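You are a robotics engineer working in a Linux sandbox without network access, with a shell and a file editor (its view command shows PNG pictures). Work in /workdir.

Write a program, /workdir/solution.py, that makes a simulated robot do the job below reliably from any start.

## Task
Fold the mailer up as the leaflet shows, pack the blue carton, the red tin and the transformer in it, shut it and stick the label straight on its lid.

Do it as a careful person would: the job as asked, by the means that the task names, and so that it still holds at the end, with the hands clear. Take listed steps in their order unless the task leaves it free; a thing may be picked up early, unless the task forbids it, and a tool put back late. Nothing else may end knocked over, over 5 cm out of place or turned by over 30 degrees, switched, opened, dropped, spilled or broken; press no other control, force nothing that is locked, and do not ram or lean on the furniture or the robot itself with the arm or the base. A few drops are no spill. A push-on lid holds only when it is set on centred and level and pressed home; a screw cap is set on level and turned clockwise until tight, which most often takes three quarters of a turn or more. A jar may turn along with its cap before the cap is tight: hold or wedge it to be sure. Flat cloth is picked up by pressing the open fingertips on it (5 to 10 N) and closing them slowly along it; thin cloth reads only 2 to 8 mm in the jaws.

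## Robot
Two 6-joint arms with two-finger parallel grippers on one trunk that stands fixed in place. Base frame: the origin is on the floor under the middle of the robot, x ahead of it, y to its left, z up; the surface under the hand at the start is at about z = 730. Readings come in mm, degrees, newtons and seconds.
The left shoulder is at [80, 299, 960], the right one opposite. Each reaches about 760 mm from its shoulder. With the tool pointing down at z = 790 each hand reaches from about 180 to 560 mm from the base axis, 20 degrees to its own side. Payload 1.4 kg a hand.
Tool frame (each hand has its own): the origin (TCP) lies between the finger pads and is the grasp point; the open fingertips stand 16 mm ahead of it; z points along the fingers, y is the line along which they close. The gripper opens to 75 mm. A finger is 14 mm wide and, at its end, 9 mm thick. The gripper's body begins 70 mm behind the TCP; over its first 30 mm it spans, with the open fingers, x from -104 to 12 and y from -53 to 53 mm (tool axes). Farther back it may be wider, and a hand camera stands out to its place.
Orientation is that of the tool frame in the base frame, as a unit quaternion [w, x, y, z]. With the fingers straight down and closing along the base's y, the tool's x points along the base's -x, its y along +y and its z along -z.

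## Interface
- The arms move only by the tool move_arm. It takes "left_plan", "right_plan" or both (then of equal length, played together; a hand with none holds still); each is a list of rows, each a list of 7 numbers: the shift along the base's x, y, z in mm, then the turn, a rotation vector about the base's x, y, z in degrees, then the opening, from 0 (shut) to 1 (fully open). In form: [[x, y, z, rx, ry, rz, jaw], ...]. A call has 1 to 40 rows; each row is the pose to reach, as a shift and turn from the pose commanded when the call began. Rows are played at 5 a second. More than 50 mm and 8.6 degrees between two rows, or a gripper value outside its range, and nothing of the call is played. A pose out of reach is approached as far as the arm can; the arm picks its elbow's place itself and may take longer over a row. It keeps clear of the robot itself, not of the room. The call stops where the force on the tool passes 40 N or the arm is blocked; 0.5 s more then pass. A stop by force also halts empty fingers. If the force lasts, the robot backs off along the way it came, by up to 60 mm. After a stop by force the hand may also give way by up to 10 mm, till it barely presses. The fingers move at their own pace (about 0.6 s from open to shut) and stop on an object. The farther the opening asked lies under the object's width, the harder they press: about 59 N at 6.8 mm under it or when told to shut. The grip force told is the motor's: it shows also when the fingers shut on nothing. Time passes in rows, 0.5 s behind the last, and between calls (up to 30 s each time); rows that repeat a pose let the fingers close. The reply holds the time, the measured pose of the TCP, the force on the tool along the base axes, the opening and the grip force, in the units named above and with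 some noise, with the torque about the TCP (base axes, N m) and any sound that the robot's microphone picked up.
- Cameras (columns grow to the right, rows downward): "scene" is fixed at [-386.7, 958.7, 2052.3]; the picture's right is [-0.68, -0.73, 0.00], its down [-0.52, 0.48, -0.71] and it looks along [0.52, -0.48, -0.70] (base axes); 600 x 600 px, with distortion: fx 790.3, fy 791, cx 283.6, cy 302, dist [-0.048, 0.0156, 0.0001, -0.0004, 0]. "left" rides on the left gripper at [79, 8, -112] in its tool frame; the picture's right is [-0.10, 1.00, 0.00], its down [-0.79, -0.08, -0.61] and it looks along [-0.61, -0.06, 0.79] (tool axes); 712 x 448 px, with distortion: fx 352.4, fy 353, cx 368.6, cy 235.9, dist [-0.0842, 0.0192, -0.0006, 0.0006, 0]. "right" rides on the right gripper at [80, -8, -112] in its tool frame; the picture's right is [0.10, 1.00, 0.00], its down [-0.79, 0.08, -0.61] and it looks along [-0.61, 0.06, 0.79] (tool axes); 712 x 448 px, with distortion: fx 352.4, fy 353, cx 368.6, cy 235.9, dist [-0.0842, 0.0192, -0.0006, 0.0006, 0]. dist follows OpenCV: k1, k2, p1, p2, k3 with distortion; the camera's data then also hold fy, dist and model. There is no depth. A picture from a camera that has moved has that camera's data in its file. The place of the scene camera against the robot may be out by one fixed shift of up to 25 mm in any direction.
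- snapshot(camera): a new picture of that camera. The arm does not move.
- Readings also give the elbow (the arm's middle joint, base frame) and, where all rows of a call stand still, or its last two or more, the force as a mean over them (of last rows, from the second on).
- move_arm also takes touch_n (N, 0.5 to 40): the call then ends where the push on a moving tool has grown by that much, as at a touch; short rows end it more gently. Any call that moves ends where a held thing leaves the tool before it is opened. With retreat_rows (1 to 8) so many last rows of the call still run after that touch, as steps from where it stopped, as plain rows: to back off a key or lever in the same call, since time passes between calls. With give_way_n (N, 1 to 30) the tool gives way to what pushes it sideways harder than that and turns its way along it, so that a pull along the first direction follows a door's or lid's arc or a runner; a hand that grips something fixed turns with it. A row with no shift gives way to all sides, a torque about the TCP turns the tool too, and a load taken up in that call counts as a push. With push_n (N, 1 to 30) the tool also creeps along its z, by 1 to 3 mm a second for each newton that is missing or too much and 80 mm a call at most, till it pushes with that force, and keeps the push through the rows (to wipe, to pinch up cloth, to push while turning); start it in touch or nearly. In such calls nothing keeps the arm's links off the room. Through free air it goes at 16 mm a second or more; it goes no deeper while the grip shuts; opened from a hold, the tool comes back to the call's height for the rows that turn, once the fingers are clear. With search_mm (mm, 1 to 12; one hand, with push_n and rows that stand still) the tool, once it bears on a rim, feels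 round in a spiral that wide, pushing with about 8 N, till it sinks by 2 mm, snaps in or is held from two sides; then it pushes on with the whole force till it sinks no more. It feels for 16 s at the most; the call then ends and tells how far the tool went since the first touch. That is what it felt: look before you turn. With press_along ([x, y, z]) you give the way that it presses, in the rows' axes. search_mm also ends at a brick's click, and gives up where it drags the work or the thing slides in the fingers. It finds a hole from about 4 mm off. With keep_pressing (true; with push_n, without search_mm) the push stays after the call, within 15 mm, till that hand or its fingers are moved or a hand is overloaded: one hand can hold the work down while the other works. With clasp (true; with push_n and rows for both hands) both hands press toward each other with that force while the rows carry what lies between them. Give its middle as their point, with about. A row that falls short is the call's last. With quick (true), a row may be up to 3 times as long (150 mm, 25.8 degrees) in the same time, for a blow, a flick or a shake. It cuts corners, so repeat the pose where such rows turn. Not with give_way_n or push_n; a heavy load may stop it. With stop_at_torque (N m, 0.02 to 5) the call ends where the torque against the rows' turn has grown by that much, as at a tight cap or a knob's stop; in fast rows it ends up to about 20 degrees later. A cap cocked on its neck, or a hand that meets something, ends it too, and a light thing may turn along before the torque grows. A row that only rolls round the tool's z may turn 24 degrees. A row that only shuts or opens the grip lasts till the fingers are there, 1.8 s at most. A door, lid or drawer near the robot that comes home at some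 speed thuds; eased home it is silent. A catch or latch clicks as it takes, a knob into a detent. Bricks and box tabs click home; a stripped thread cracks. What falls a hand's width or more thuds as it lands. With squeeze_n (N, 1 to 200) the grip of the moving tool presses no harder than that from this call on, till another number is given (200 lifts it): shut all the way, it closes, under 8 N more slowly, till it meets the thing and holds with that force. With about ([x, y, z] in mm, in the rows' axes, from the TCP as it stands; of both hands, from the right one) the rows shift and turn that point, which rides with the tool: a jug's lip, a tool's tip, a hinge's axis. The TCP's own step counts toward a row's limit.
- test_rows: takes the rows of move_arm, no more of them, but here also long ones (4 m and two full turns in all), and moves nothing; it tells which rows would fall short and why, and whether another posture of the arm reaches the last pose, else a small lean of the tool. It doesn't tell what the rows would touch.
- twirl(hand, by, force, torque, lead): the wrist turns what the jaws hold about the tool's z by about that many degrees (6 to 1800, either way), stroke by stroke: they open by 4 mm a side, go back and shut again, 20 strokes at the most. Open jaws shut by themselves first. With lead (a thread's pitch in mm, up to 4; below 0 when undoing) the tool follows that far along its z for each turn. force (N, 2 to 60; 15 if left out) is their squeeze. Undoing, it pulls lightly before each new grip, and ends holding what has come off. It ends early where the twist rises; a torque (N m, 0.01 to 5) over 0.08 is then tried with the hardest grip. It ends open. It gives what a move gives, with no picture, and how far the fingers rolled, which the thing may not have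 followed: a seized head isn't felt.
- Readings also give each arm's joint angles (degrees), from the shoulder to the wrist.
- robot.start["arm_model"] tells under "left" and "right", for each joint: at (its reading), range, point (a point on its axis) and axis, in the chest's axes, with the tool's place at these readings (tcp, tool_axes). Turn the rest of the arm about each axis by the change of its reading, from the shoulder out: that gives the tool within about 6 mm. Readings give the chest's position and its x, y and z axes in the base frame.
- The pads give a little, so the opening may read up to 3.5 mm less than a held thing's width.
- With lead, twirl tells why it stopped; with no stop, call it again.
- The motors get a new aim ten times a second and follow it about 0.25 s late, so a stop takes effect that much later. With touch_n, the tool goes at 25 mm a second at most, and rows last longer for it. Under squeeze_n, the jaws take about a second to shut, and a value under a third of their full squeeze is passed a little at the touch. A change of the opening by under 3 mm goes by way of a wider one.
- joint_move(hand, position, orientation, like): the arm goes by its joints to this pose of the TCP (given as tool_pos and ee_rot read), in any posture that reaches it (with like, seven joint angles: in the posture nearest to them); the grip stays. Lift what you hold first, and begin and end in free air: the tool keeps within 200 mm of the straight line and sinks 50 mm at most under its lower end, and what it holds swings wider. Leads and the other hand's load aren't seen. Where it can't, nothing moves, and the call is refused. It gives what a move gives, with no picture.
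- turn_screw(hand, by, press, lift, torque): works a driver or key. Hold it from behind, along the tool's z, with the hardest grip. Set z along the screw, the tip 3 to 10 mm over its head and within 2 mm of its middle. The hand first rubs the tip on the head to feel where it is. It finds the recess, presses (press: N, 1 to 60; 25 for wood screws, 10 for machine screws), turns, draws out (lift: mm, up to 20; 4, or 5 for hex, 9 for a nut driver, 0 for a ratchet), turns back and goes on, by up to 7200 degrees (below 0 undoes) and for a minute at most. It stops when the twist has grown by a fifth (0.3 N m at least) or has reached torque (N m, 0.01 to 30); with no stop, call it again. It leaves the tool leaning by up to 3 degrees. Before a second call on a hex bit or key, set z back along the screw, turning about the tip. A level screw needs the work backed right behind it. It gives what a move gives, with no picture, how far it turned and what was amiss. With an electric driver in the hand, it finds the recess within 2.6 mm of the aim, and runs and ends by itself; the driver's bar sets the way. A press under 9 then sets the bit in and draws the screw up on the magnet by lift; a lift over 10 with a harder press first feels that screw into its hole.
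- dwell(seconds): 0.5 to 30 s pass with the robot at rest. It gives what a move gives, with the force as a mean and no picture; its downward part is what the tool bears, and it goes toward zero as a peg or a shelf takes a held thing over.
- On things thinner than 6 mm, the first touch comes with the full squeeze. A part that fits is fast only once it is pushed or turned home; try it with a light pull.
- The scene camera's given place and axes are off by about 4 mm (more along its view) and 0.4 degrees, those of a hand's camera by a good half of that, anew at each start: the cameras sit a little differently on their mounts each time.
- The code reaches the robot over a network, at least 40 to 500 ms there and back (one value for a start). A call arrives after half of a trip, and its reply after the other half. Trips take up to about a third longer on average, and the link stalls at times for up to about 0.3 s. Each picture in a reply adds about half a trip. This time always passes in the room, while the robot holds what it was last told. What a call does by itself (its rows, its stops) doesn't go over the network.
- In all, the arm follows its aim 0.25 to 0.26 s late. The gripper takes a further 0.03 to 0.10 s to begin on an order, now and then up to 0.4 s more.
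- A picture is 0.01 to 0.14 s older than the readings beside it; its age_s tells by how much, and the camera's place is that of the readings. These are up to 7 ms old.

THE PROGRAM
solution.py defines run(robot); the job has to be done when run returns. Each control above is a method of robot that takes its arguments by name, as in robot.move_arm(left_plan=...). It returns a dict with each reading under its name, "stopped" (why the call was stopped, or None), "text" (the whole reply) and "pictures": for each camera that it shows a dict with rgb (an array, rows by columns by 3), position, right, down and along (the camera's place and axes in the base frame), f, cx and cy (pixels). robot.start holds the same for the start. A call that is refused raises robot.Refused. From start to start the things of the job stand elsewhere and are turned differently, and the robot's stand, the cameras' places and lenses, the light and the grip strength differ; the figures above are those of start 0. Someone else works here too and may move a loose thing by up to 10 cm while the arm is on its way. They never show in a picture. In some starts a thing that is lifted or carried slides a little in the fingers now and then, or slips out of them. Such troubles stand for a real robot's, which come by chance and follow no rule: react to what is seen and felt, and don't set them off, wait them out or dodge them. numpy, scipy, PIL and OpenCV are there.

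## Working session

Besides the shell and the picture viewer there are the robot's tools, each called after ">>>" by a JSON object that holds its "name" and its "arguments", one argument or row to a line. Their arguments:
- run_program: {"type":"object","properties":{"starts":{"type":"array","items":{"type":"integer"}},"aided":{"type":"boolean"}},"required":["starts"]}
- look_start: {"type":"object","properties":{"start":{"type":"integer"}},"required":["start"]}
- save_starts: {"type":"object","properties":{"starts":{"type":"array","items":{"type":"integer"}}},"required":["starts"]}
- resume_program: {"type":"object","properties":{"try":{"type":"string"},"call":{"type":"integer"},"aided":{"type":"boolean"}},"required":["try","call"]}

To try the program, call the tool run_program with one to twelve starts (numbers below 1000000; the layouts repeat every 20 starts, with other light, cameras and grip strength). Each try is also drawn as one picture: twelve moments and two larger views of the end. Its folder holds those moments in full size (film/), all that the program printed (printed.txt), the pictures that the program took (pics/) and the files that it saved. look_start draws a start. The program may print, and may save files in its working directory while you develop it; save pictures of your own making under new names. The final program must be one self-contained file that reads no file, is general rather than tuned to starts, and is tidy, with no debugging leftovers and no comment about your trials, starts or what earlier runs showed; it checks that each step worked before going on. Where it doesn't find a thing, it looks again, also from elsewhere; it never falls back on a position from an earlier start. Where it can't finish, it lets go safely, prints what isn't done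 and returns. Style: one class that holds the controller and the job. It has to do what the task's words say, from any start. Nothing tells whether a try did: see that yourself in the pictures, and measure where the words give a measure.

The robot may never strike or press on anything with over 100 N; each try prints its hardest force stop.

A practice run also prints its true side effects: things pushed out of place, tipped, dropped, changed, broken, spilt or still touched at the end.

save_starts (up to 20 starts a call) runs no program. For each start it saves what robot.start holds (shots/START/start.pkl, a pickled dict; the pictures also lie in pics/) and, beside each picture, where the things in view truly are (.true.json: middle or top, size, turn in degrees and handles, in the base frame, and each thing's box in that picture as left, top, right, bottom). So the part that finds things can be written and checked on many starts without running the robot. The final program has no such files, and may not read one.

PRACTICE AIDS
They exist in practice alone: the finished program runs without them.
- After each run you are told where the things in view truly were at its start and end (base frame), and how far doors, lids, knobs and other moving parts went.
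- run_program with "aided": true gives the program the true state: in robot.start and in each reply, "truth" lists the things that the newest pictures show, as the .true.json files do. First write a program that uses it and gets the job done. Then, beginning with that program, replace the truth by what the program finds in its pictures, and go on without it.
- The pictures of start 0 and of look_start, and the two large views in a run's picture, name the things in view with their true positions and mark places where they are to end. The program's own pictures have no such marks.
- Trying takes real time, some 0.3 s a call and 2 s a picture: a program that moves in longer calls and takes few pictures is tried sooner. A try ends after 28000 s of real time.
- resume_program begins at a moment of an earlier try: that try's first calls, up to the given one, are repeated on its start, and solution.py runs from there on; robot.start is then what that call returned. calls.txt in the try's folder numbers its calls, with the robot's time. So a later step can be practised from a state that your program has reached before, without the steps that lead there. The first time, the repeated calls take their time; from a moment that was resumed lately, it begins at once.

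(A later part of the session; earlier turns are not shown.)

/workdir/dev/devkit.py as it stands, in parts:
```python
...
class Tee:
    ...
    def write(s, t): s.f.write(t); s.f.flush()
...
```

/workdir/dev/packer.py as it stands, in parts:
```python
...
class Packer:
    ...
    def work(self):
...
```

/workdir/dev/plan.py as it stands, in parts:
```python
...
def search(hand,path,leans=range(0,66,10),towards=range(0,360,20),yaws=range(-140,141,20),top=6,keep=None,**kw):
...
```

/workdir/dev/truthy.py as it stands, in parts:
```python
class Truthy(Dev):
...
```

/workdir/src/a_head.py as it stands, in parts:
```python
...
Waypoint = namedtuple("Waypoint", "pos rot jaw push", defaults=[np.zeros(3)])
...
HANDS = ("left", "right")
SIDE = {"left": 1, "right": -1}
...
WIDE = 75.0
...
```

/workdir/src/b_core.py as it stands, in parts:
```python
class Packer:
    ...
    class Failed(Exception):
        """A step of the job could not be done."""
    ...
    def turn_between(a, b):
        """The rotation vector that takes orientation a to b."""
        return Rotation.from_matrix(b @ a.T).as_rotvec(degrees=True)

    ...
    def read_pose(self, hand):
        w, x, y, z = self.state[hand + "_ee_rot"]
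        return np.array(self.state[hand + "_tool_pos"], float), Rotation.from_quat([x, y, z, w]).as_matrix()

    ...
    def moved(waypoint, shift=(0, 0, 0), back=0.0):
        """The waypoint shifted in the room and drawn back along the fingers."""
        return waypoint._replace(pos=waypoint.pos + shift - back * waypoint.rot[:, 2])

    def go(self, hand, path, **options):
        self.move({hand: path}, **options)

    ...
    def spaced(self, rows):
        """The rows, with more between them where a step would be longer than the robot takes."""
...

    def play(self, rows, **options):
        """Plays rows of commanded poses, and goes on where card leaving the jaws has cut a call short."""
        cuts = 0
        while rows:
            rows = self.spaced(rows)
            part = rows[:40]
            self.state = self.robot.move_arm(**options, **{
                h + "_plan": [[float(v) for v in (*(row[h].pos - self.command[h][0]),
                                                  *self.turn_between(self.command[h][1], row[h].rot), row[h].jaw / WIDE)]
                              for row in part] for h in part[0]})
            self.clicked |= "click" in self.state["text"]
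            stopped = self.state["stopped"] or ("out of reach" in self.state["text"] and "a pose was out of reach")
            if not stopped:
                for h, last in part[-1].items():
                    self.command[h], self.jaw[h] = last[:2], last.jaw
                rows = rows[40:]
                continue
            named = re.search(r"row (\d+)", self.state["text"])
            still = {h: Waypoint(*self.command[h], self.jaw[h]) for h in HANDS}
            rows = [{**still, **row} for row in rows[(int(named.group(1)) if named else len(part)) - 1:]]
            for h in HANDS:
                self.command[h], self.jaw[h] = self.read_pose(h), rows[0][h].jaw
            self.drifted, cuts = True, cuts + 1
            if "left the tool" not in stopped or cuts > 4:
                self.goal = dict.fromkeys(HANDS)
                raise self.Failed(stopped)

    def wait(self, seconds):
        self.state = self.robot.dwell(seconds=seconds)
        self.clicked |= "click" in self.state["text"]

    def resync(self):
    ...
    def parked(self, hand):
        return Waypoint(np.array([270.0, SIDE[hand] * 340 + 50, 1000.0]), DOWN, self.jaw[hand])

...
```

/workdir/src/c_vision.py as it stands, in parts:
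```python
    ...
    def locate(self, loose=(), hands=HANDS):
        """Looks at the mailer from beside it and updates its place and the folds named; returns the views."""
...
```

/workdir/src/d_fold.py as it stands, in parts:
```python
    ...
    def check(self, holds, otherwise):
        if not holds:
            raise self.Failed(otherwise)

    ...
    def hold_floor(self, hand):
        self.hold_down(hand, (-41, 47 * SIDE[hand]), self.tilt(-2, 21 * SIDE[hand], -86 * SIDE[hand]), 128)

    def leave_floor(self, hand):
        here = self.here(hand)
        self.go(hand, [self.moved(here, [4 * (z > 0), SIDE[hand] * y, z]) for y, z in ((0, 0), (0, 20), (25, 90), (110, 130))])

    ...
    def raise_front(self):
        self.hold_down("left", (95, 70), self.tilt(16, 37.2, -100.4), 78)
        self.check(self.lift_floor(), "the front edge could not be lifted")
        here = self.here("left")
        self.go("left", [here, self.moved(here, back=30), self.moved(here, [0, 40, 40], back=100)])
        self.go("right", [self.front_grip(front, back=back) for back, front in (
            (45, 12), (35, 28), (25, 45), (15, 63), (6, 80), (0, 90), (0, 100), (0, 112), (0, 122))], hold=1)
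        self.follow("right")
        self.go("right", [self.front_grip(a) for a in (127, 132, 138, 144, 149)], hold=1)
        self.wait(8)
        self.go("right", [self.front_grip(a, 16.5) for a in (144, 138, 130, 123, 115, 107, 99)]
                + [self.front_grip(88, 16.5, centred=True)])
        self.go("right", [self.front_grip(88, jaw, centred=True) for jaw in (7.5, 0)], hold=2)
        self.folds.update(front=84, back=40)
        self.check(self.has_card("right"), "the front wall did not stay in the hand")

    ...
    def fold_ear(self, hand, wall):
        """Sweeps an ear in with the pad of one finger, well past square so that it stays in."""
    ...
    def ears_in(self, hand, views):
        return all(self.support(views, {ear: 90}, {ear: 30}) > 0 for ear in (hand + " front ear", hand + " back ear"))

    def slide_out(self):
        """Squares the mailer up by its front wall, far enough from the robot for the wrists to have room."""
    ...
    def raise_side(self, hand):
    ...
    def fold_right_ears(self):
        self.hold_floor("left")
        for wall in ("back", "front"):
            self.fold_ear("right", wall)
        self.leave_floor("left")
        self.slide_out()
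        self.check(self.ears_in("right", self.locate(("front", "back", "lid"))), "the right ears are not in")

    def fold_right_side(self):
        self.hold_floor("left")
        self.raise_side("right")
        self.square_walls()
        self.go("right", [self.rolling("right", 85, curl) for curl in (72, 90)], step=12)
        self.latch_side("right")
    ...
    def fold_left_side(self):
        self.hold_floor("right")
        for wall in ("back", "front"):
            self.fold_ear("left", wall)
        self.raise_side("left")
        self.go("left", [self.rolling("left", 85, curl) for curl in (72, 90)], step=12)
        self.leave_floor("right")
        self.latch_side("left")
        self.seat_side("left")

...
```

```bash
cd /workdir; cat dev/mk.sh dev/wrap.py dev/truthy.py dev/dry.py dev/g2.py dev/last.sh dev/vm.py dev/pics.sh
```

```text
#!/bin/bash
# mk.sh [experiment files]: builds solution.py from src/ (+ dev wrapper when files are given)
cd /workdir; cat src/[a-e]_*.py > dev/packer.py
if [ $# -gt 0 ]; then cat dev/packer.py dev/wrap.py "$@" > solution.py; else cp dev/packer.py solution.py; fi; python3 -m py_compile solution.py

# ======== development wrapper
import pickle, os, sys, time, traceback
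np.set_printoptions(precision=1, suppress=True, linewidth=170)
SHORT = {'front wall':'F','back wall':'B','lid':'lid','tuck flap':'flap','left lid wing':'wL','right lid wing':'wR',
 'left front ear':'eFL','right front ear':'eFR','left back ear':'eBL','right back ear':'eBR',
 'left outer wall':'oL','left wall top':'tL','left inner wall':'iL','right outer wall':'oR','right wall top':'tR','right inner wall':'iR'}
SHORT = {'mailer '+k:v for k,v in SHORT.items()}
class Count:
    def __init__(s, r): s.r = r; s.n = 0; s.start = r.start; s.Refused = r.Refused; s.T={}; s.now={}; s.note(r.start)
    def note(s,r):
        s.now={t['name']:t for t in r.get('truth',[])}; s.T.update(s.now)
    def __getattr__(s, k):
        f = getattr(s.r, k)
        def g(**kw):
            s.n += 1
            r = f(**kw); s.note(r)
            if k != 'snapshot':
                extra = [l for l in r['text'].split('\n') if l and not l.startswith(('clock', 'left_', 'right_', 'chest', 'left joints', 'right joints', 'stops so far')) and 'stops so far' not in l]
                if extra: log('   ! #%d' % s.n, ' | '.join(extra).replace('hand out of reach, approached as far as the arm can','SHORT').replace('; the commanded pose is now the measured one','')[:220])
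            return r
        return g
LOG=[None]
def log(*a):
    if LOG[0] is None: LOG[0]=open('log.txt','w')
    print(*a,file=LOG[0],flush=True)
def caller():
    f=sys._getframe(2)
    while f.f_code.co_name in('go','both','reach','move','settle','<lambda>','wait','look','<listcomp>'): f=f.f_back
    return '%s:%d'%(f.f_code.co_name,f.f_lineno-f.f_code.co_firstlineno)
class Dev(Packer):
    def __init__(s,robot,path=None):
        super().__init__(Count(robot)); s.seen={}; s.offs=np.zeros(3); s.lastm=None; s.k=0
        if path:
            s.__dict__.update(pickle.load(open(path,'rb'))); s.robot.n=s.ncalls; s.robot.T={**s.T,**s.robot.T}
            s.goal={h:g and Waypoint(*g) for h,g in s.goal.items()}
    def save(s):
        s.wait(.5); s.ncalls=s.robot.n; s.T=s.robot.T
        D={k:v for k,v in s.__dict__.items() if k not in('robot','state','marks')}; D['goal']={h:g and tuple(g) for h,g in s.goal.items()}
        pickle.dump(D,open('step%d.pkl'%s.k,'wb'))
    def true_box(s):
        m=s.robot.T.get('mailer'); return np.array([*m['centre'][:2],m['yaw']+90.])+s.offs if m else None
    def status(s,tag,hands=()):
        T=s.robot.now; t='#%d %s'%(s.robot.n,tag)
        if 'mailer' in T:
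            m=(*np.array(T['mailer']['centre']).astype(int).tolist(),T['mailer']['yaw']+90,T['mailer']['tilt'])
            if m!=s.lastm: t+=' M(%d,%d,%d) y%g t%g'%m
            s.lastm=m
        for k,v in SHORT.items():
            if k in T and abs(T[k]['now']-s.seen.get(v,0))>=.9: s.seen[v]=T[k]['now']; t+=' %s=%.3g'%(v,T[k]['now'])
        for k in (*GOODS,'label'):
            if k in T:
                c=(*np.array(T[k]['centre']).astype(int).tolist(),T[k]['yaw'],T[k]['tilt'])
                if k in s.seen and np.abs(np.subtract(c,s.seen[k])).max()>1: t+=' %s(%d,%d,%d y%d t%d)'%(k[:4],*c)
                s.seen[k]=c
        for h in hands:
            g=s.goal[h]; p,R=s.pose(h); e=(g.pos+16*g.rot[:,2]-p-16*R[:,2])@s.turn(z=s.box[2]) if g else np.zeros(3)
            t+=' %s e(%.0f,%.0f,%.0f) F(%.0f,%.0f,%.0f) w%.1f'%(h[0],*e,*s.state[h+'_wrist_force'],s.width(h))
        log(t)
    def move(s,paths,**o):
        c=caller()
        try: super().move(paths,**o)
        finally:
            if c[:5]!='study': s.status(c,paths)
    def wait(s,seconds):
        c=caller(); super().wait(seconds)
        if seconds>.5: s.status(c)
    def look(s,cam):
        c=caller(); v=super().look(cam)
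        if c[:5]!='study' or getattr(s,'keep_all',0):
            D={k:x for k,x in v.items() if k not in('redness','warmth','card')}; D['rgb']=v['rgb'].astype(np.uint8)
            D.update(truth=s.robot.now,T=dict(s.robot.T),box=s.box,folds=dict(s.folds),offs=s.offs,caller=c,home=s.home)
            os.makedirs('views',exist_ok=True); pickle.dump(D,open('views/%03d_%s.pkl'%(s.robot.n,cam),'wb'))
            s.status('look '+cam)
        return v
    def fit_arms(s,views):
        r=super().fit_arms(views)
        if len(views)>12: log('  fit',len(views),r,s.error['left'][18:],s.error['right'][18:])
        return r
    def calibrate(s):
        super().calibrate(); t=s.true_box()
        if t is not None: s.offs=s.box-t; log('  calibrated',s.box,'offs',s.offs)
    def fit_mailer(s,views,box,loose):
        b,f,n=super().fit_mailer(views,box,loose); t=s.true_box()
        log('  located',b,'err',None if t is None else b-t,'n',n,' '.join('%s %.0f'%(k,f[k]) for k in loose))
        return b,f,n
    def support(s,views,folds,rather_than):
        v=super().support(views,folds,rather_than); log('  support %.2f against'%v,rather_than); return v
    def work(s,last=99):
        steps=s.steps()
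        while s.k<min(last,len(steps)):
            log('== step',s.k,steps[s.k][0],'call',s.robot.n,'clock %.0f'%s.state['clock'],'real %.0f'%(time.time()-T0))
            steps[s.k][1](); s.k+=1; s.save()
        if s.k==len(steps): s.both(lambda h:[s.parked(h)]); log('DONE clock',s.state['clock'])
T0=time.time()
def run(robot):
    try: main(robot)
    except Exception as e:
        log('FAILED',repr(e),' < '.join('%s:%d'%(f.name,f.lineno) for f in traceback.extract_tb(e.__traceback__)[::-1][:6]))
        if not isinstance(e,Packer.Failed): log(traceback.format_exc()[-600:])
        for c in('scene',*HANDS): robot.snapshot(camera=c)
    log('real %.0f s'%(time.time()-T0))
class Truthy(Dev):
    def find_good(s,name):
        t=s.robot.T[name]; return np.array(t['centre'])+[*s.offs[:2],0],t['yaw']
    def find_label(s):
        t=s.robot.T['label']; y=t['yaw']+90; return np.array(t['centre'])+[*s.offs[:2],0]+s.turn(z=y)@[-45,0,0],y
"""dry run: a perfect robot, checks reach and clearances of all rows"""
import sys,pickle,json,glob; sys.path.insert(0,'/workdir/dev')
from packer import *
import packer
np.set_printoptions(precision=1,suppress=True,linewidth=170)
class Fake:
    Refused=KeyError
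    def __init__(s,n): s.start=pickle.load(open(f'/workdir/shots/{n}/start.pkl','rb'))
class Dry(Packer):
    def __init__(s,n):
        super().__init__(Fake(n)); s.T={}
        for f in glob.glob(f'/workdir/shots/{n}/pics/*.true.json'):
            for t in json.load(open(f))['things']: s.T[t['name']]=t
        m=s.T['mailer']; s.box=np.array([*m['centre'][:2],m['yaw']+90.]); s.home=s.box.copy(); s.state=dict(s.state); s.rows=[]; s.t=0
        s.q={h:Packer.joints(s,h) for h in HANDS}
    def joints(s,h): return s.q[h]
    def calibrate(s): s.both(lambda h:[s.parked(h)])
    def check(s,*a): pass
    def wait(s,t): s.t+=t
    def look(s,c): return None
    def support(s,*a): return 1
    def fit_mailer(s,v,b,l): return s.box,s.folds,999
    def follow(s,h): pass
    def hold_down(s,h,*a,**k): s.state[h+'_wrist_force']=[0,0,22]; super().hold_down(h,*a,**k)
    def feel_board(s,h,f,o): s.go(h,[f(0)]); return 0
    def width(s,h): return 45
    def braced(s,h,q,push): return q
    def true_joints(s,h,pos,rot,q):
        q,m=super().true_joints(h,pos,rot,q); s.miss=max(getattr(s,'miss',0),m); return q,m
    def move(s,*a,**k): s.miss=0; super().move(*a,**k)
    def find_good(s,name): t=s.T[name]; return np.array(t['centre']),t['yaw']
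    def find_label(s): t=s.T['label']; y=t['yaw']+90; return np.array(t['centre'])+s.turn(z=y)@[-45,0,0],y
    def play(s,rows,**o):
        f=sys._getframe(2)
        while f.f_code.co_name in('go','both','reach','move','settle','<lambda>'): f=f.f_back
        tag='%s:%d'%(f.f_code.co_name,f.f_lineno-f.f_code.co_firstlineno)
        rows=s.spaced(rows); s.t+=.2*len(rows)+.7
        for r in rows:
            for h,w in r.items(): s.command[h]=w[:2]; s.jaw[h]=w.jaw; s.q[h]=s.solve(h,w.pos,w.rot,s.q[h])[0]
            s.rows.append((tag,list(r),{h:(*s.command[h],s.jaw[h]) for h in HANDS},s.box.copy(),dict(s.folds),s.miss,{h:s.q[h] for h in HANDS}))
import plan
def audit(d,lim=dict(joint=3,shelf=10,feeder=3,bench=3,leaflet=5,arm=8,miss=-3,board=2)):
    M=d.home[:2]; o=np.array([*M,741.]); S={}; out={}; rows=d.rows
    for h in HANDS:
        pos=np.array([r[2][h][0] for r in rows])-o; R=np.array([r[2][h][1] for r in rows])
        s_,L,m,J=plan.arm(h,M,pos,R,.3); S[h]=s_; tip=np.char.startswith(L,'tip')|np.char.startswith(L,'fin')
        q=np.array([r[6][h] for r in rows]); lm=d.model[h]['range']
        out[h]=dict(joint=np.degrees(np.minimum(q-lm[:,0],lm[:,1]-q)).min(1),shelf=plan.boxd(s_,[-500,-900,49],[165-M[0],900,134]).min(1)+5,
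          feeder=plan.boxd(s_[:,~tip],[146,-335,0],[266,-215,75]).min(1),bench=np.minimum(plan.boxd(s_,[-500,378,-50],[325,900,138]),plan.boxd(s_,[-400,490,0],[300,900,450])).min(1),
          leaflet=np.where(s_[...,1]<130,(300-s_[...,0])*plan.c(35)+(s_[...,2]+11)*plan.s(35)-s_[...,3],99).min(1),board=(s_[...,2]-s_[...,3])[:,~tip].min(1),miss=-np.array([r[5] for r in rows]))
    A,B=S['left'],S['right']; out['left']['arm']=out['right']['arm']=np.array([(np.linalg.norm(a[:,None,:3]-b[None,:,:3],axis=2)-a[:,None,3]-b[None,:,3]).min()-10 for a,b in zip(A,B)])
    bad={}
    for i,r in enumerate(rows):
        for h in r[1]:
            for k,v in out[h].items():
                if v[i]<lim[k]: bad[r[0],h[0],k]=min(bad.get((r[0],h[0],k),99),v[i])
    return bad
def one(n):
    d=Dry(n)
    for name,st in d.steps():
        try: st()
        except Packer.Failed as e: print(n,name,e)
    return n,d.t,audit(d)
if __name__=='__main__':
    from multiprocessing import Pool
    res=Pool(2).map(one,[int(a) for a in sys.argv[1:]] or range(20)); allb={}
    for n,t,bad in res:
        for k,v in bad.items(): allb.setdefault(k,[]).append('%d:%.0f'%(n,v))
    print('sim time',res[0][1])
    for k,v in allb.items(): print(*k,' '.join(v))
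import sys,glob,time; sys.path.insert(0,'/workdir/dev')
from dry import *
import vm
def load(f,d):
    v=vm.load(f); rgb=v['rgb']=(v['rgb']*d.balance[v['camera']]).astype(np.float32); v['redness']=np.log((rgb[...,0]+8)/(rgb[...,1]+8)); v['card']=(v['redness']>.14).astype(np.float32)-(v['redness']<-.1); return v
def one(n):
    d=Dry(n); out=[]; V=[load(f,d) for f in sorted(glob.glob('/workdir/runs/088_start%d/views/*.pkl'%n))]; d.home=V[0]['home']
    for name,g in GOODS.items():
        t=V[-1]['T'][name]; p=np.array(t['centre'])+[*V[0]['offs'][:2],0]
        S=[d.spot(v,g.parts[0].colour,754,d.placed([100,200,0]),330) for v in V[:4]]
        vis=[i for i,v in enumerate(V[:4]) if (lambda u:60<u[0]<650 and 30<u[1]<175)(d.project(v,p))]
        s='%d %s spots %s vis %s'%(n,name[:4],[None if x is None else int(np.linalg.norm((x-p)[:2])) for x in S],vis)
        if vis and S[vis[0]] is not None:
            t0=time.time(); x,q=d.fit_thing([V[i] for i in vis[:2]],g.parts,np.r_[S[vis[0]][:2],752,0,0,0],(8,8,3,12,5,5),{'b':range(0,360,30),'r':(0,),'t':range(0,180,30)}[name[0]])
            s+=' err %s yaw %.0f tip %s (true %d) q %.2f %.1fs'%(x[:3]-p,(x[3]-t['yaw']+45)%90-45,x[4:],t['tilt'],q,time.time()-t0)
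        out.append(s)
    t=V[-1]['T']['label']; p=np.array(t['centre'])+[*V[0]['offs'][:2],0]; R=[v for v in V[4:-2] if v['camera']=='right']
    S=[d.spot(v,'white',816,d.placed([168,-275,0]),110) for v in R]
    x,q=d.fit_thing(R[-2:],LABEL,np.r_[S[-1],0,0,0],(4,4,3,4,0,0)); out.append('%d label %s err %s yaw %.1f q %.2f'%(n,[int(np.linalg.norm(x-p)) for x in S],x[:3]-p,x[3]-t['yaw']-90,q))
    return out
if __name__=='__main__':
    from multiprocessing import Pool
    for o in Pool(2).map(one,[2,5,11,13,18,0]): print('\n'.join(o))
    print(np.array([[np.log(Dry(n).balance[h][0])*100 for n in range(20)] for h in HANDS]).astype(int))
#!/bin/bash
cd /workdir; n=$(ls runs | tail -1 | cut -d_ -f1); for d in runs/${n}_*; do echo "== $d"; cut -c1-${1:-220} $d/log.txt; done
import sys,pickle,numpy as np,cv2
def load(f):
    v=pickle.load(open(f,'rb')); rgb=v['rgb']=v['rgb'].astype(np.float32)
    v['redness']=np.log((rgb[...,0]+8)/(rgb[...,1]+8)); v['warmth']=rgb[...,0]-.5*(rgb[...,1]+rgb[...,2]); v['card']=(v['redness']>.15).astype(np.float32)-(v['redness']<-.1); return v
def mont(ims,cols,scale,out='/workdir/pics/m.png',names=None):
    ims=[cv2.resize(np.ascontiguousarray(i).astype(np.uint8),None,fx=scale,fy=scale,interpolation=cv2.INTER_AREA) for i in ims]
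    H=max(i.shape[0] for i in ims); W=max(i.shape[1] for i in ims); M=np.zeros((H*((len(ims)+cols-1)//cols),W*cols,3),np.uint8)
    for k,i in enumerate(ims):
        if names: cv2.putText(i,names[k],(2,12),0,.45,(255,255,0),1)
        M[k//cols*H:k//cols*H+i.shape[0],k%cols*W:k%cols*W+i.shape[1]]=i
    cv2.imwrite(out,M[...,::-1])
if __name__=='__main__':
    fs=sys.argv[3:]; mont([load(f)['rgb'] for f in fs],int(sys.argv[1]),float(sys.argv[2]),names=[f.split('/')[-3][4:]+' '+f.split('/')[-1][:-4] for f in fs])
#!/bin/bash
# montage of the last k pictures of the last run
cd /workdir; d=runs/$(ls runs | tail -1); python3 dev/mont.py pics/m.png ${2:-2} ${3:-0.8} $(ls $d/pics/*.png | tail -${1:-4})
```

```bash
cd /workdir; python3 - <<'E'
import re
p='src/d_fold.py'; s=open(p).read()
s=s.replace('''self.go("left", [here, self.moved(here, back=30), self.moved(here, [0, 40, 40], back=100)])''','''self.go("left", [here, self.moved(here, back=30), self.moved(here, [-20, 70, 45], back=50)])''')
s=s.replace('''        self.hold_floor("left")
        for wall in ("back", "front"):
            self.fold_ear("right", wall)
        self.leave_floor("left")
        self.slide_out()
        self.check(self.ears_in("right", self.locate(("front", "back", "lid"))), "the right ears are not in")

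    def fold_right_side(self):
        self.hold_floor("left")
        self.raise_side("right")
''','''        self.hold_floor("left")
        self.fold_ear("right", "back")
        self.leave_floor("left")
        self.slide_out()
        self.locate(("front", "back", "lid"))

    def fold_right_side(self):
        self.hold_floor("left")
        self.fold_ear("right", "front")
        self.check(self.ears_in("right", self.locate(("front", "back", "lid"), ["right"])), "the right ears are not in")
        self.raise_side("right")
''')
s=s.replace('''            self.fold_ear("left", wall)
        self.raise_side("left")''','''            self.fold_ear("left", wall)
        self.check(self.ears_in("left", self.locate(("front", "back", "lid"), ["left"])), "the left ears are not in")
        self.raise_side("left")''')
open(p,'w').write(s)
E
cat > dev/x_fold.py <<'E'
def main(robot):
    d=Truthy(robot); d.work(6)
E
sed -i 's/for name,st in d.steps():/for name,st in d.steps()[:int(os.environ.get("K",99))]:/; s/^import sys,pickle,json,glob;/import sys,pickle,json,glob,os;/' dev/dry.py
dev/mk.sh dev/truthy.py dev/x_fold.py; K=6 python3 dev/dry.py 0 6 9 18; grep -rh "out of reach" runs/07*/calls.txt runs/08*/log.txt | head -5
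```

```text
sim time 337.59999999999997
raise_front:4 l miss 0:-8
raise_front:4 l joint 0:2 18:2
raise_back:2 l joint 0:2
locate:4 l joint 0:2
fold_ear:17 r arm 0:8 6:8 9:8 18:8
fold_ear:15 l joint 0:2 18:2
feel_board:0 r shelf 6:8
lift_floor:15 r shelf 6:8
lift_floor:16 r shelf 6:6
lift_floor:17 r shelf 6:8
calibrate:0 l joint 18:3
calibrate:0 l bench 18:-17
fold_ear:15 r miss 18:-4
fold_ear:15 r joint 18:1
```

```bash
cd /workdir; grep -rhoa ".\{0,120\}\(out of reach\|SHORT\).\{0,200\}" runs/*/log.txt runs/*/printed.txt 2>/dev/null | cut -c1-330 | sort | uniq | shuf -n 12 --random-source=solution.py; cat dev/plan.py | head -70
```

```text
   ! 82.7 right SHORT: row 2 (row 2: the arm would meet the other arm; short by 5.0 mm and 0.0 degrees)
right hand out of reach, approached as far as the arm can: row 1 (row 1: joint 4 at its end (1 is at the shoulder); short by 9.0 mm and 0.0 degrees)
   ! 71.0 left hand out of reach, approached as far as the arm can: row 2 (row 2: the arm would meet the robot's body; short by 6.0 mm and 1.0 degrees)
   ! 74.1 left hand out of reach, approached as far as the arm can: row 2 (row 2: the arm would meet the robot's body; short by 5.0 mm and 1.0 degrees)
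   ! 63.1 left hand out of reach, approached as far as the arm can: row 2 (row 2: the arm would meet the robot's body; short by 5.0 mm and 0.0 degrees)
   ! 87.9 right hand out of reach, approached as far as the arm can: row 2 (row 2: the arm would meet the robot's body; short by 5.0 mm and 0.0 degrees)
   ! 92.9 left SHORT: row 2 (row 2: the arm would meet the robot's body; short by 19.0 mm and 0.0 degrees)
   ! #274 right SHORT: row 7 (row 7: the arm would meet the robot's body; short by 6.0 mm and 0.0 degrees)
   ! 150.6 left SHORT: row 16 (row 16: the arm would meet the other arm; short by 5.0 mm and 0.0 degrees)
   ! 98.1 right hand out of reach, approached as far as the arm can: row 1 (row 1: the arm would meet the robot's body; short by 3.0 mm and 0.0 degrees)
   ! 69.5 right SHORT: row 2 (row 2: the arm would meet the robot's body; short by 7.0 mm and 0.0 degrees)
right hand out of reach, approached as far as the arm can: row 1 (row 1: the arm would meet the robot's body; short by 21.0 mm and 5.0 degrees)
"""vectorised clearance planner. everything in the mailer frame (z above the board)."""
import numpy as np,cv2
from scipy.spatial.transform import Rotation as Ro
np.set_printoptions(precision=1,suppress=True,linewidth=170)
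def T(x=0.,y=0.,z=0.): return Ro.from_rotvec([x,y,z],degrees=True).as_matrix()
DOWN=np.diag([-1.,1,-1]); c=lambda a:np.cos(np.radians(a)); s=lambda a:np.sin(np.radians(a))
U=lambda v:v/np.linalg.norm(v,axis=-1,keepdims=True)
LAY=[(316,52),(322,166),(378,175),(425,60)]
def ori(lean,toward,yaw):
    """top of the tool leans by `lean` toward compass direction `toward` (0=+x, 90=+y); yaw about own axis"""
    return T(-lean*s(toward),lean*c(toward),0)@T(z=yaw)@DOWN
def tool_spheres(jaw):
    S=[];L=[]
    for sg in(-1,1):
        y=sg*37.5*jaw
        for z,x0,th in((12.2,-7,7.5),(5,-13,8),(-3,-21,10),(-13,-31,13),(-25,-43,16),(-38,-55,19),(-52,-85,23)):
            r=th/2
            for x in np.linspace(x0+r,7-r,int((7-x0)/th)+1): S.append((x,y+sg*r,z,r)); L.append(('tip' if z>0 else 'fin')+'-+'[sg>0])
    for x in np.linspace(-91,-1,6):
        for y in np.linspace(-40,40,5): S.append((x,y,-80,15)); L.append('body')
    for x in(-99,7):
        for y in(-48,48):
            for z in(-75,-95): S.append((x,y,z,6)); L.append('body')
    for z in(-110,-130,-151,-171): S.append((-44,0,z,33)); L.append('wrist')
    S+= [(88,0,-127,19),(60,0,-115,8),(35,0,-105,8),(10,0,-100,10)]; L+=['cam']*4
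    return np.array(S),L
def arm(hand,M,pos,R,jaw):
    """pos (N,3) TCP in the mailer frame, R (N,3,3). returns spheres (N,K,4), labels, joint margin (N), joints"""
    base=np.array([60-M[0],(300 if hand=='left' else -300)-M[1],219.])
    W=pos+R@np.array([-44,0,-166.]); t=R[:,:,2]
    r=W-base; r[:,2]=0; r=U(r); n=np.cross([0,0,1.],r); Z=np.array([0,0,1.])
    l=U(t-np.sum(t*n,1,keepdims=True)*n); u=np.cross(l,n)
    j6=90+np.degrees(np.arcsin(np.clip(np.sum(t*n,1),-1,1)))
    J5=W-74*l; Sh=base+20*r; d=J5-Sh; a=np.sum(d*r,1); b=d[:,2]; D=np.hypot(a,b)
    ce=(D**2-264**2-252.2**2)/(2*264*252.2); el=np.arccos(np.clip(ce,-1,1))
    j2=np.arctan2(a,b)-np.arctan2(252.2*np.sin(el),264+252.2*np.cos(el))
    E=Sh+264*(np.sin(j2)[:,None]*r+np.cos(j2)[:,None]*Z)
    j5=(np.degrees(np.arctan2(np.sum(l*r,1),l[:,2])-j2-el)-13.76+180)%360-180
    j7=np.degrees(np.arctan2(np.sum(np.cross(-R[:,:,0],u)*t,1),np.sum(-R[:,:,0]*u,1)))
    j4=np.degrees(el)+13.76
    marg=np.min([88-abs(j5),88-abs(j6-90),118-abs(j7),j4-35,175-j4],0)
    S,L=tool_spheres(jaw); out=[np.concatenate([pos[:,None]+np.einsum('nij,kj->nki',R,S[:,:3]),np.broadcast_to(S[None,:,3:],(len(pos),len(S),1))],2)]; L=list(L)
    def add(a,b,rad,k,name):
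        w=np.linspace(0,1,k)[None,:,None]; P=a[:,None]*(1-w)+b[:,None]*w
        out.append(np.concatenate([P,np.full(P.shape[:2]+(1,),rad)],2)); L.extend([name]*k)
    add(W+45*u,W+80*u,31,3,'motor'); add(W+60*u,J5+10*u,28,3,'link4'); add(J5-12*n,J5+12*n,34,2,'j5'); add(J5,E,30,8,'fore')
    return np.concatenate(out,1),np.array(L),marg,np.stack([np.degrees(j2),j4,j5,j6,j7],1)
def boxd(S,lo,hi):
    q=np.maximum(np.array(lo)-S[...,:3],S[...,:3]-np.array(hi))
    return np.linalg.norm(np.maximum(q,0),axis=-1)+np.minimum(q.max(-1),0)-S[...,3]
def rect(x0,x1,y0,y1): return [(x0,y0),(x1,y0),(x1,y1),(x0,y1)]
PAN={'floor':(None,None,None,rect(-59,59,-93,93)),'F':('floor',(-59,0),(0,1,0),rect(-117.5,-59,-90,90)),'B':('floor',(59,0),(0,-1,0),rect(59,117.5,-90,90)),
 'lid':('B',(117.5,0),(0,-1,0),rect(117.5,232,-82,82)),'flap':('lid',(232,0),(0,-1,0),[(232,-78),(270,-78),(284,-62),(284,62),(270,78),(232,78)])}
for k,g in(('L',1),('R',-1)):
    m=lambda P,sx=1:[(sx*x,g*y) for x,y in P]; ear=[(62,90),(115.5,90),(113.5,120),(99.5,146),(62,146)]
    PAN['eF'+k]=('F',(0,90*g),(g,0,0),m(ear,-1)); PAN['eB'+k]=('B',(0,90*g),(g,0,0),m(ear))
    PAN['w'+k]=('lid',(0,82*g),(g,0,0),m([(119,82),(226,82),(208,132),(168,132),(137,113),(122,94)]))
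    PAN['o'+k]=('floor',(0,93*g),(g,0,0),m(rect(-60.5,60.5,93,151.5))); PAN['t'+k]=('o'+k,(0,151.5*g),(g,0,0),m(rect(-57,57,151.5,158.5))); PAN['i'+k]=('t'+k,(0,158.5*g),(g,0,0),m(rect(-55,55,158.5,216)))
def frames(A):
    F={}
    for k,(par,piv,ax,_) in PAN.items():
        if par is None: F[k]=(np.eye(3),np.zeros(3)); continue
        R=T(*(np.array(ax)*A.get(k,0))); p=np.array([*piv,1.3]); R0,t0=F[par]; F[k]=(R0@R,R0@(p-R@p)+t0)
    if 'root' in A:
        R0,t0=F[A['root']]; F={k:(R0.T@R,R0.T@(t-t0)) for k,(R,t) in F.items()}
    return F
def on(k,A,p): R,t=frames(A)[k]; return R@np.array(p,float)+t
def paneld(S,k,fr,side=None):
    R,t=fr[k]; P=(S[...,:3]-t)@R; V=np.array(PAN[k][3],float); E=np.roll(V,-1,0)-V
    N=U(E[:,::-1]*[1,-1]); N*=np.sign(np.sum((V-V.mean(0))*N,1))[:,None]
```

```bash
cd /workdir; python3 - <<'E'
p='src/b_core.py'; s=open(p).read()
a=s.index('    def play(self'); b=s.index('    def wait(self')
s=s[:a]+'''    def play(self, rows, **options):
        """Plays rows of commanded poses, and goes on where card leaving the jaws or a slight shortfall cuts a call."""
        cuts = 0
        while rows:
            rows = self.spaced(rows)
            part = rows[:40]
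            self.state = self.robot.move_arm(**options, **{
                h + "_plan": [[float(v) for v in (*(row[h].pos - self.command[h][0]),
                                                  *self.turn_between(self.command[h][1], row[h].rot), row[h].jaw / WIDE)]
                              for row in part] for h in part[0]})
            text, stopped = self.state["text"], self.state["stopped"]
            self.clicked |= "click" in text
            short = re.search(r"short by ([\\d.]+) mm", text)
            if not stopped and not short:
                for h, last in part[-1].items():
                    self.command[h], self.jaw[h] = last[:2], last.jaw
                rows = rows[40:]
                continue
            named = re.search(r"row (\\d+)", text)
            cut = min(int(named[1]), len(part)) - 1 if named else len(part) - 1
            still = {h: Waypoint(*self.command[h], self.jaw[h]) for h in HANDS}
            rows = [{**still, **row} for row in rows[cut:]]
            for h in HANDS:
                self.command[h], self.jaw[h] = self.read_pose(h), rows[0][h].jaw
            self.drifted, cuts = True, cuts + 1
            if cuts > 8 or not ("left the tool" in (stopped or "") or short and float(short[1]) < 15):
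                self.goal = dict.fromkeys(HANDS)
                raise self.Failed(stopped or "a pose was out of reach")
            rows = rows[1:] if short else rows

'''+s[b:]
s=s.replace("np.array([270.0, SIDE[hand] * 340 + 50, 1000.0])","np.array([270.0, SIDE[hand] * 330 + 30, 1000.0])")
open(p,'w').write(s)
p='src/d_fold.py'; s=open(p).read()
s=s.replace("self.moved(here, [-20, 70, 45], back=50)","self.moved(here, [-45, 70, 50], back=35)")
open(p,'w').write(s)
E
dev/mk.sh dev/truthy.py dev/x_fold.py; K=6 python3 dev/dry.py 0 6 9 18; grep -rha "SHORT" runs/08*/log.txt | head -3
```

```text
sim time 337.59999999999997
raise_front:4 l joint 0:2
raise_back:2 l joint 0:2
locate:4 l joint 0:2
fold_ear:17 r arm 0:8 6:8 9:8 18:8
fold_ear:15 l joint 0:2 18:2
feel_board:0 r shelf 6:8
lift_floor:15 r shelf 6:8
lift_floor:16 r shelf 6:6
lift_floor:17 r shelf 6:8
calibrate:0 l joint 18:3
calibrate:0 l bench 18:-12
fold_ear:15 r miss 18:-4
fold_ear:15 r joint 18:1
   ! #274 right SHORT: row 7 (row 7: the arm would meet the robot's body; short by 6.0 mm and 0.0 degrees)
```

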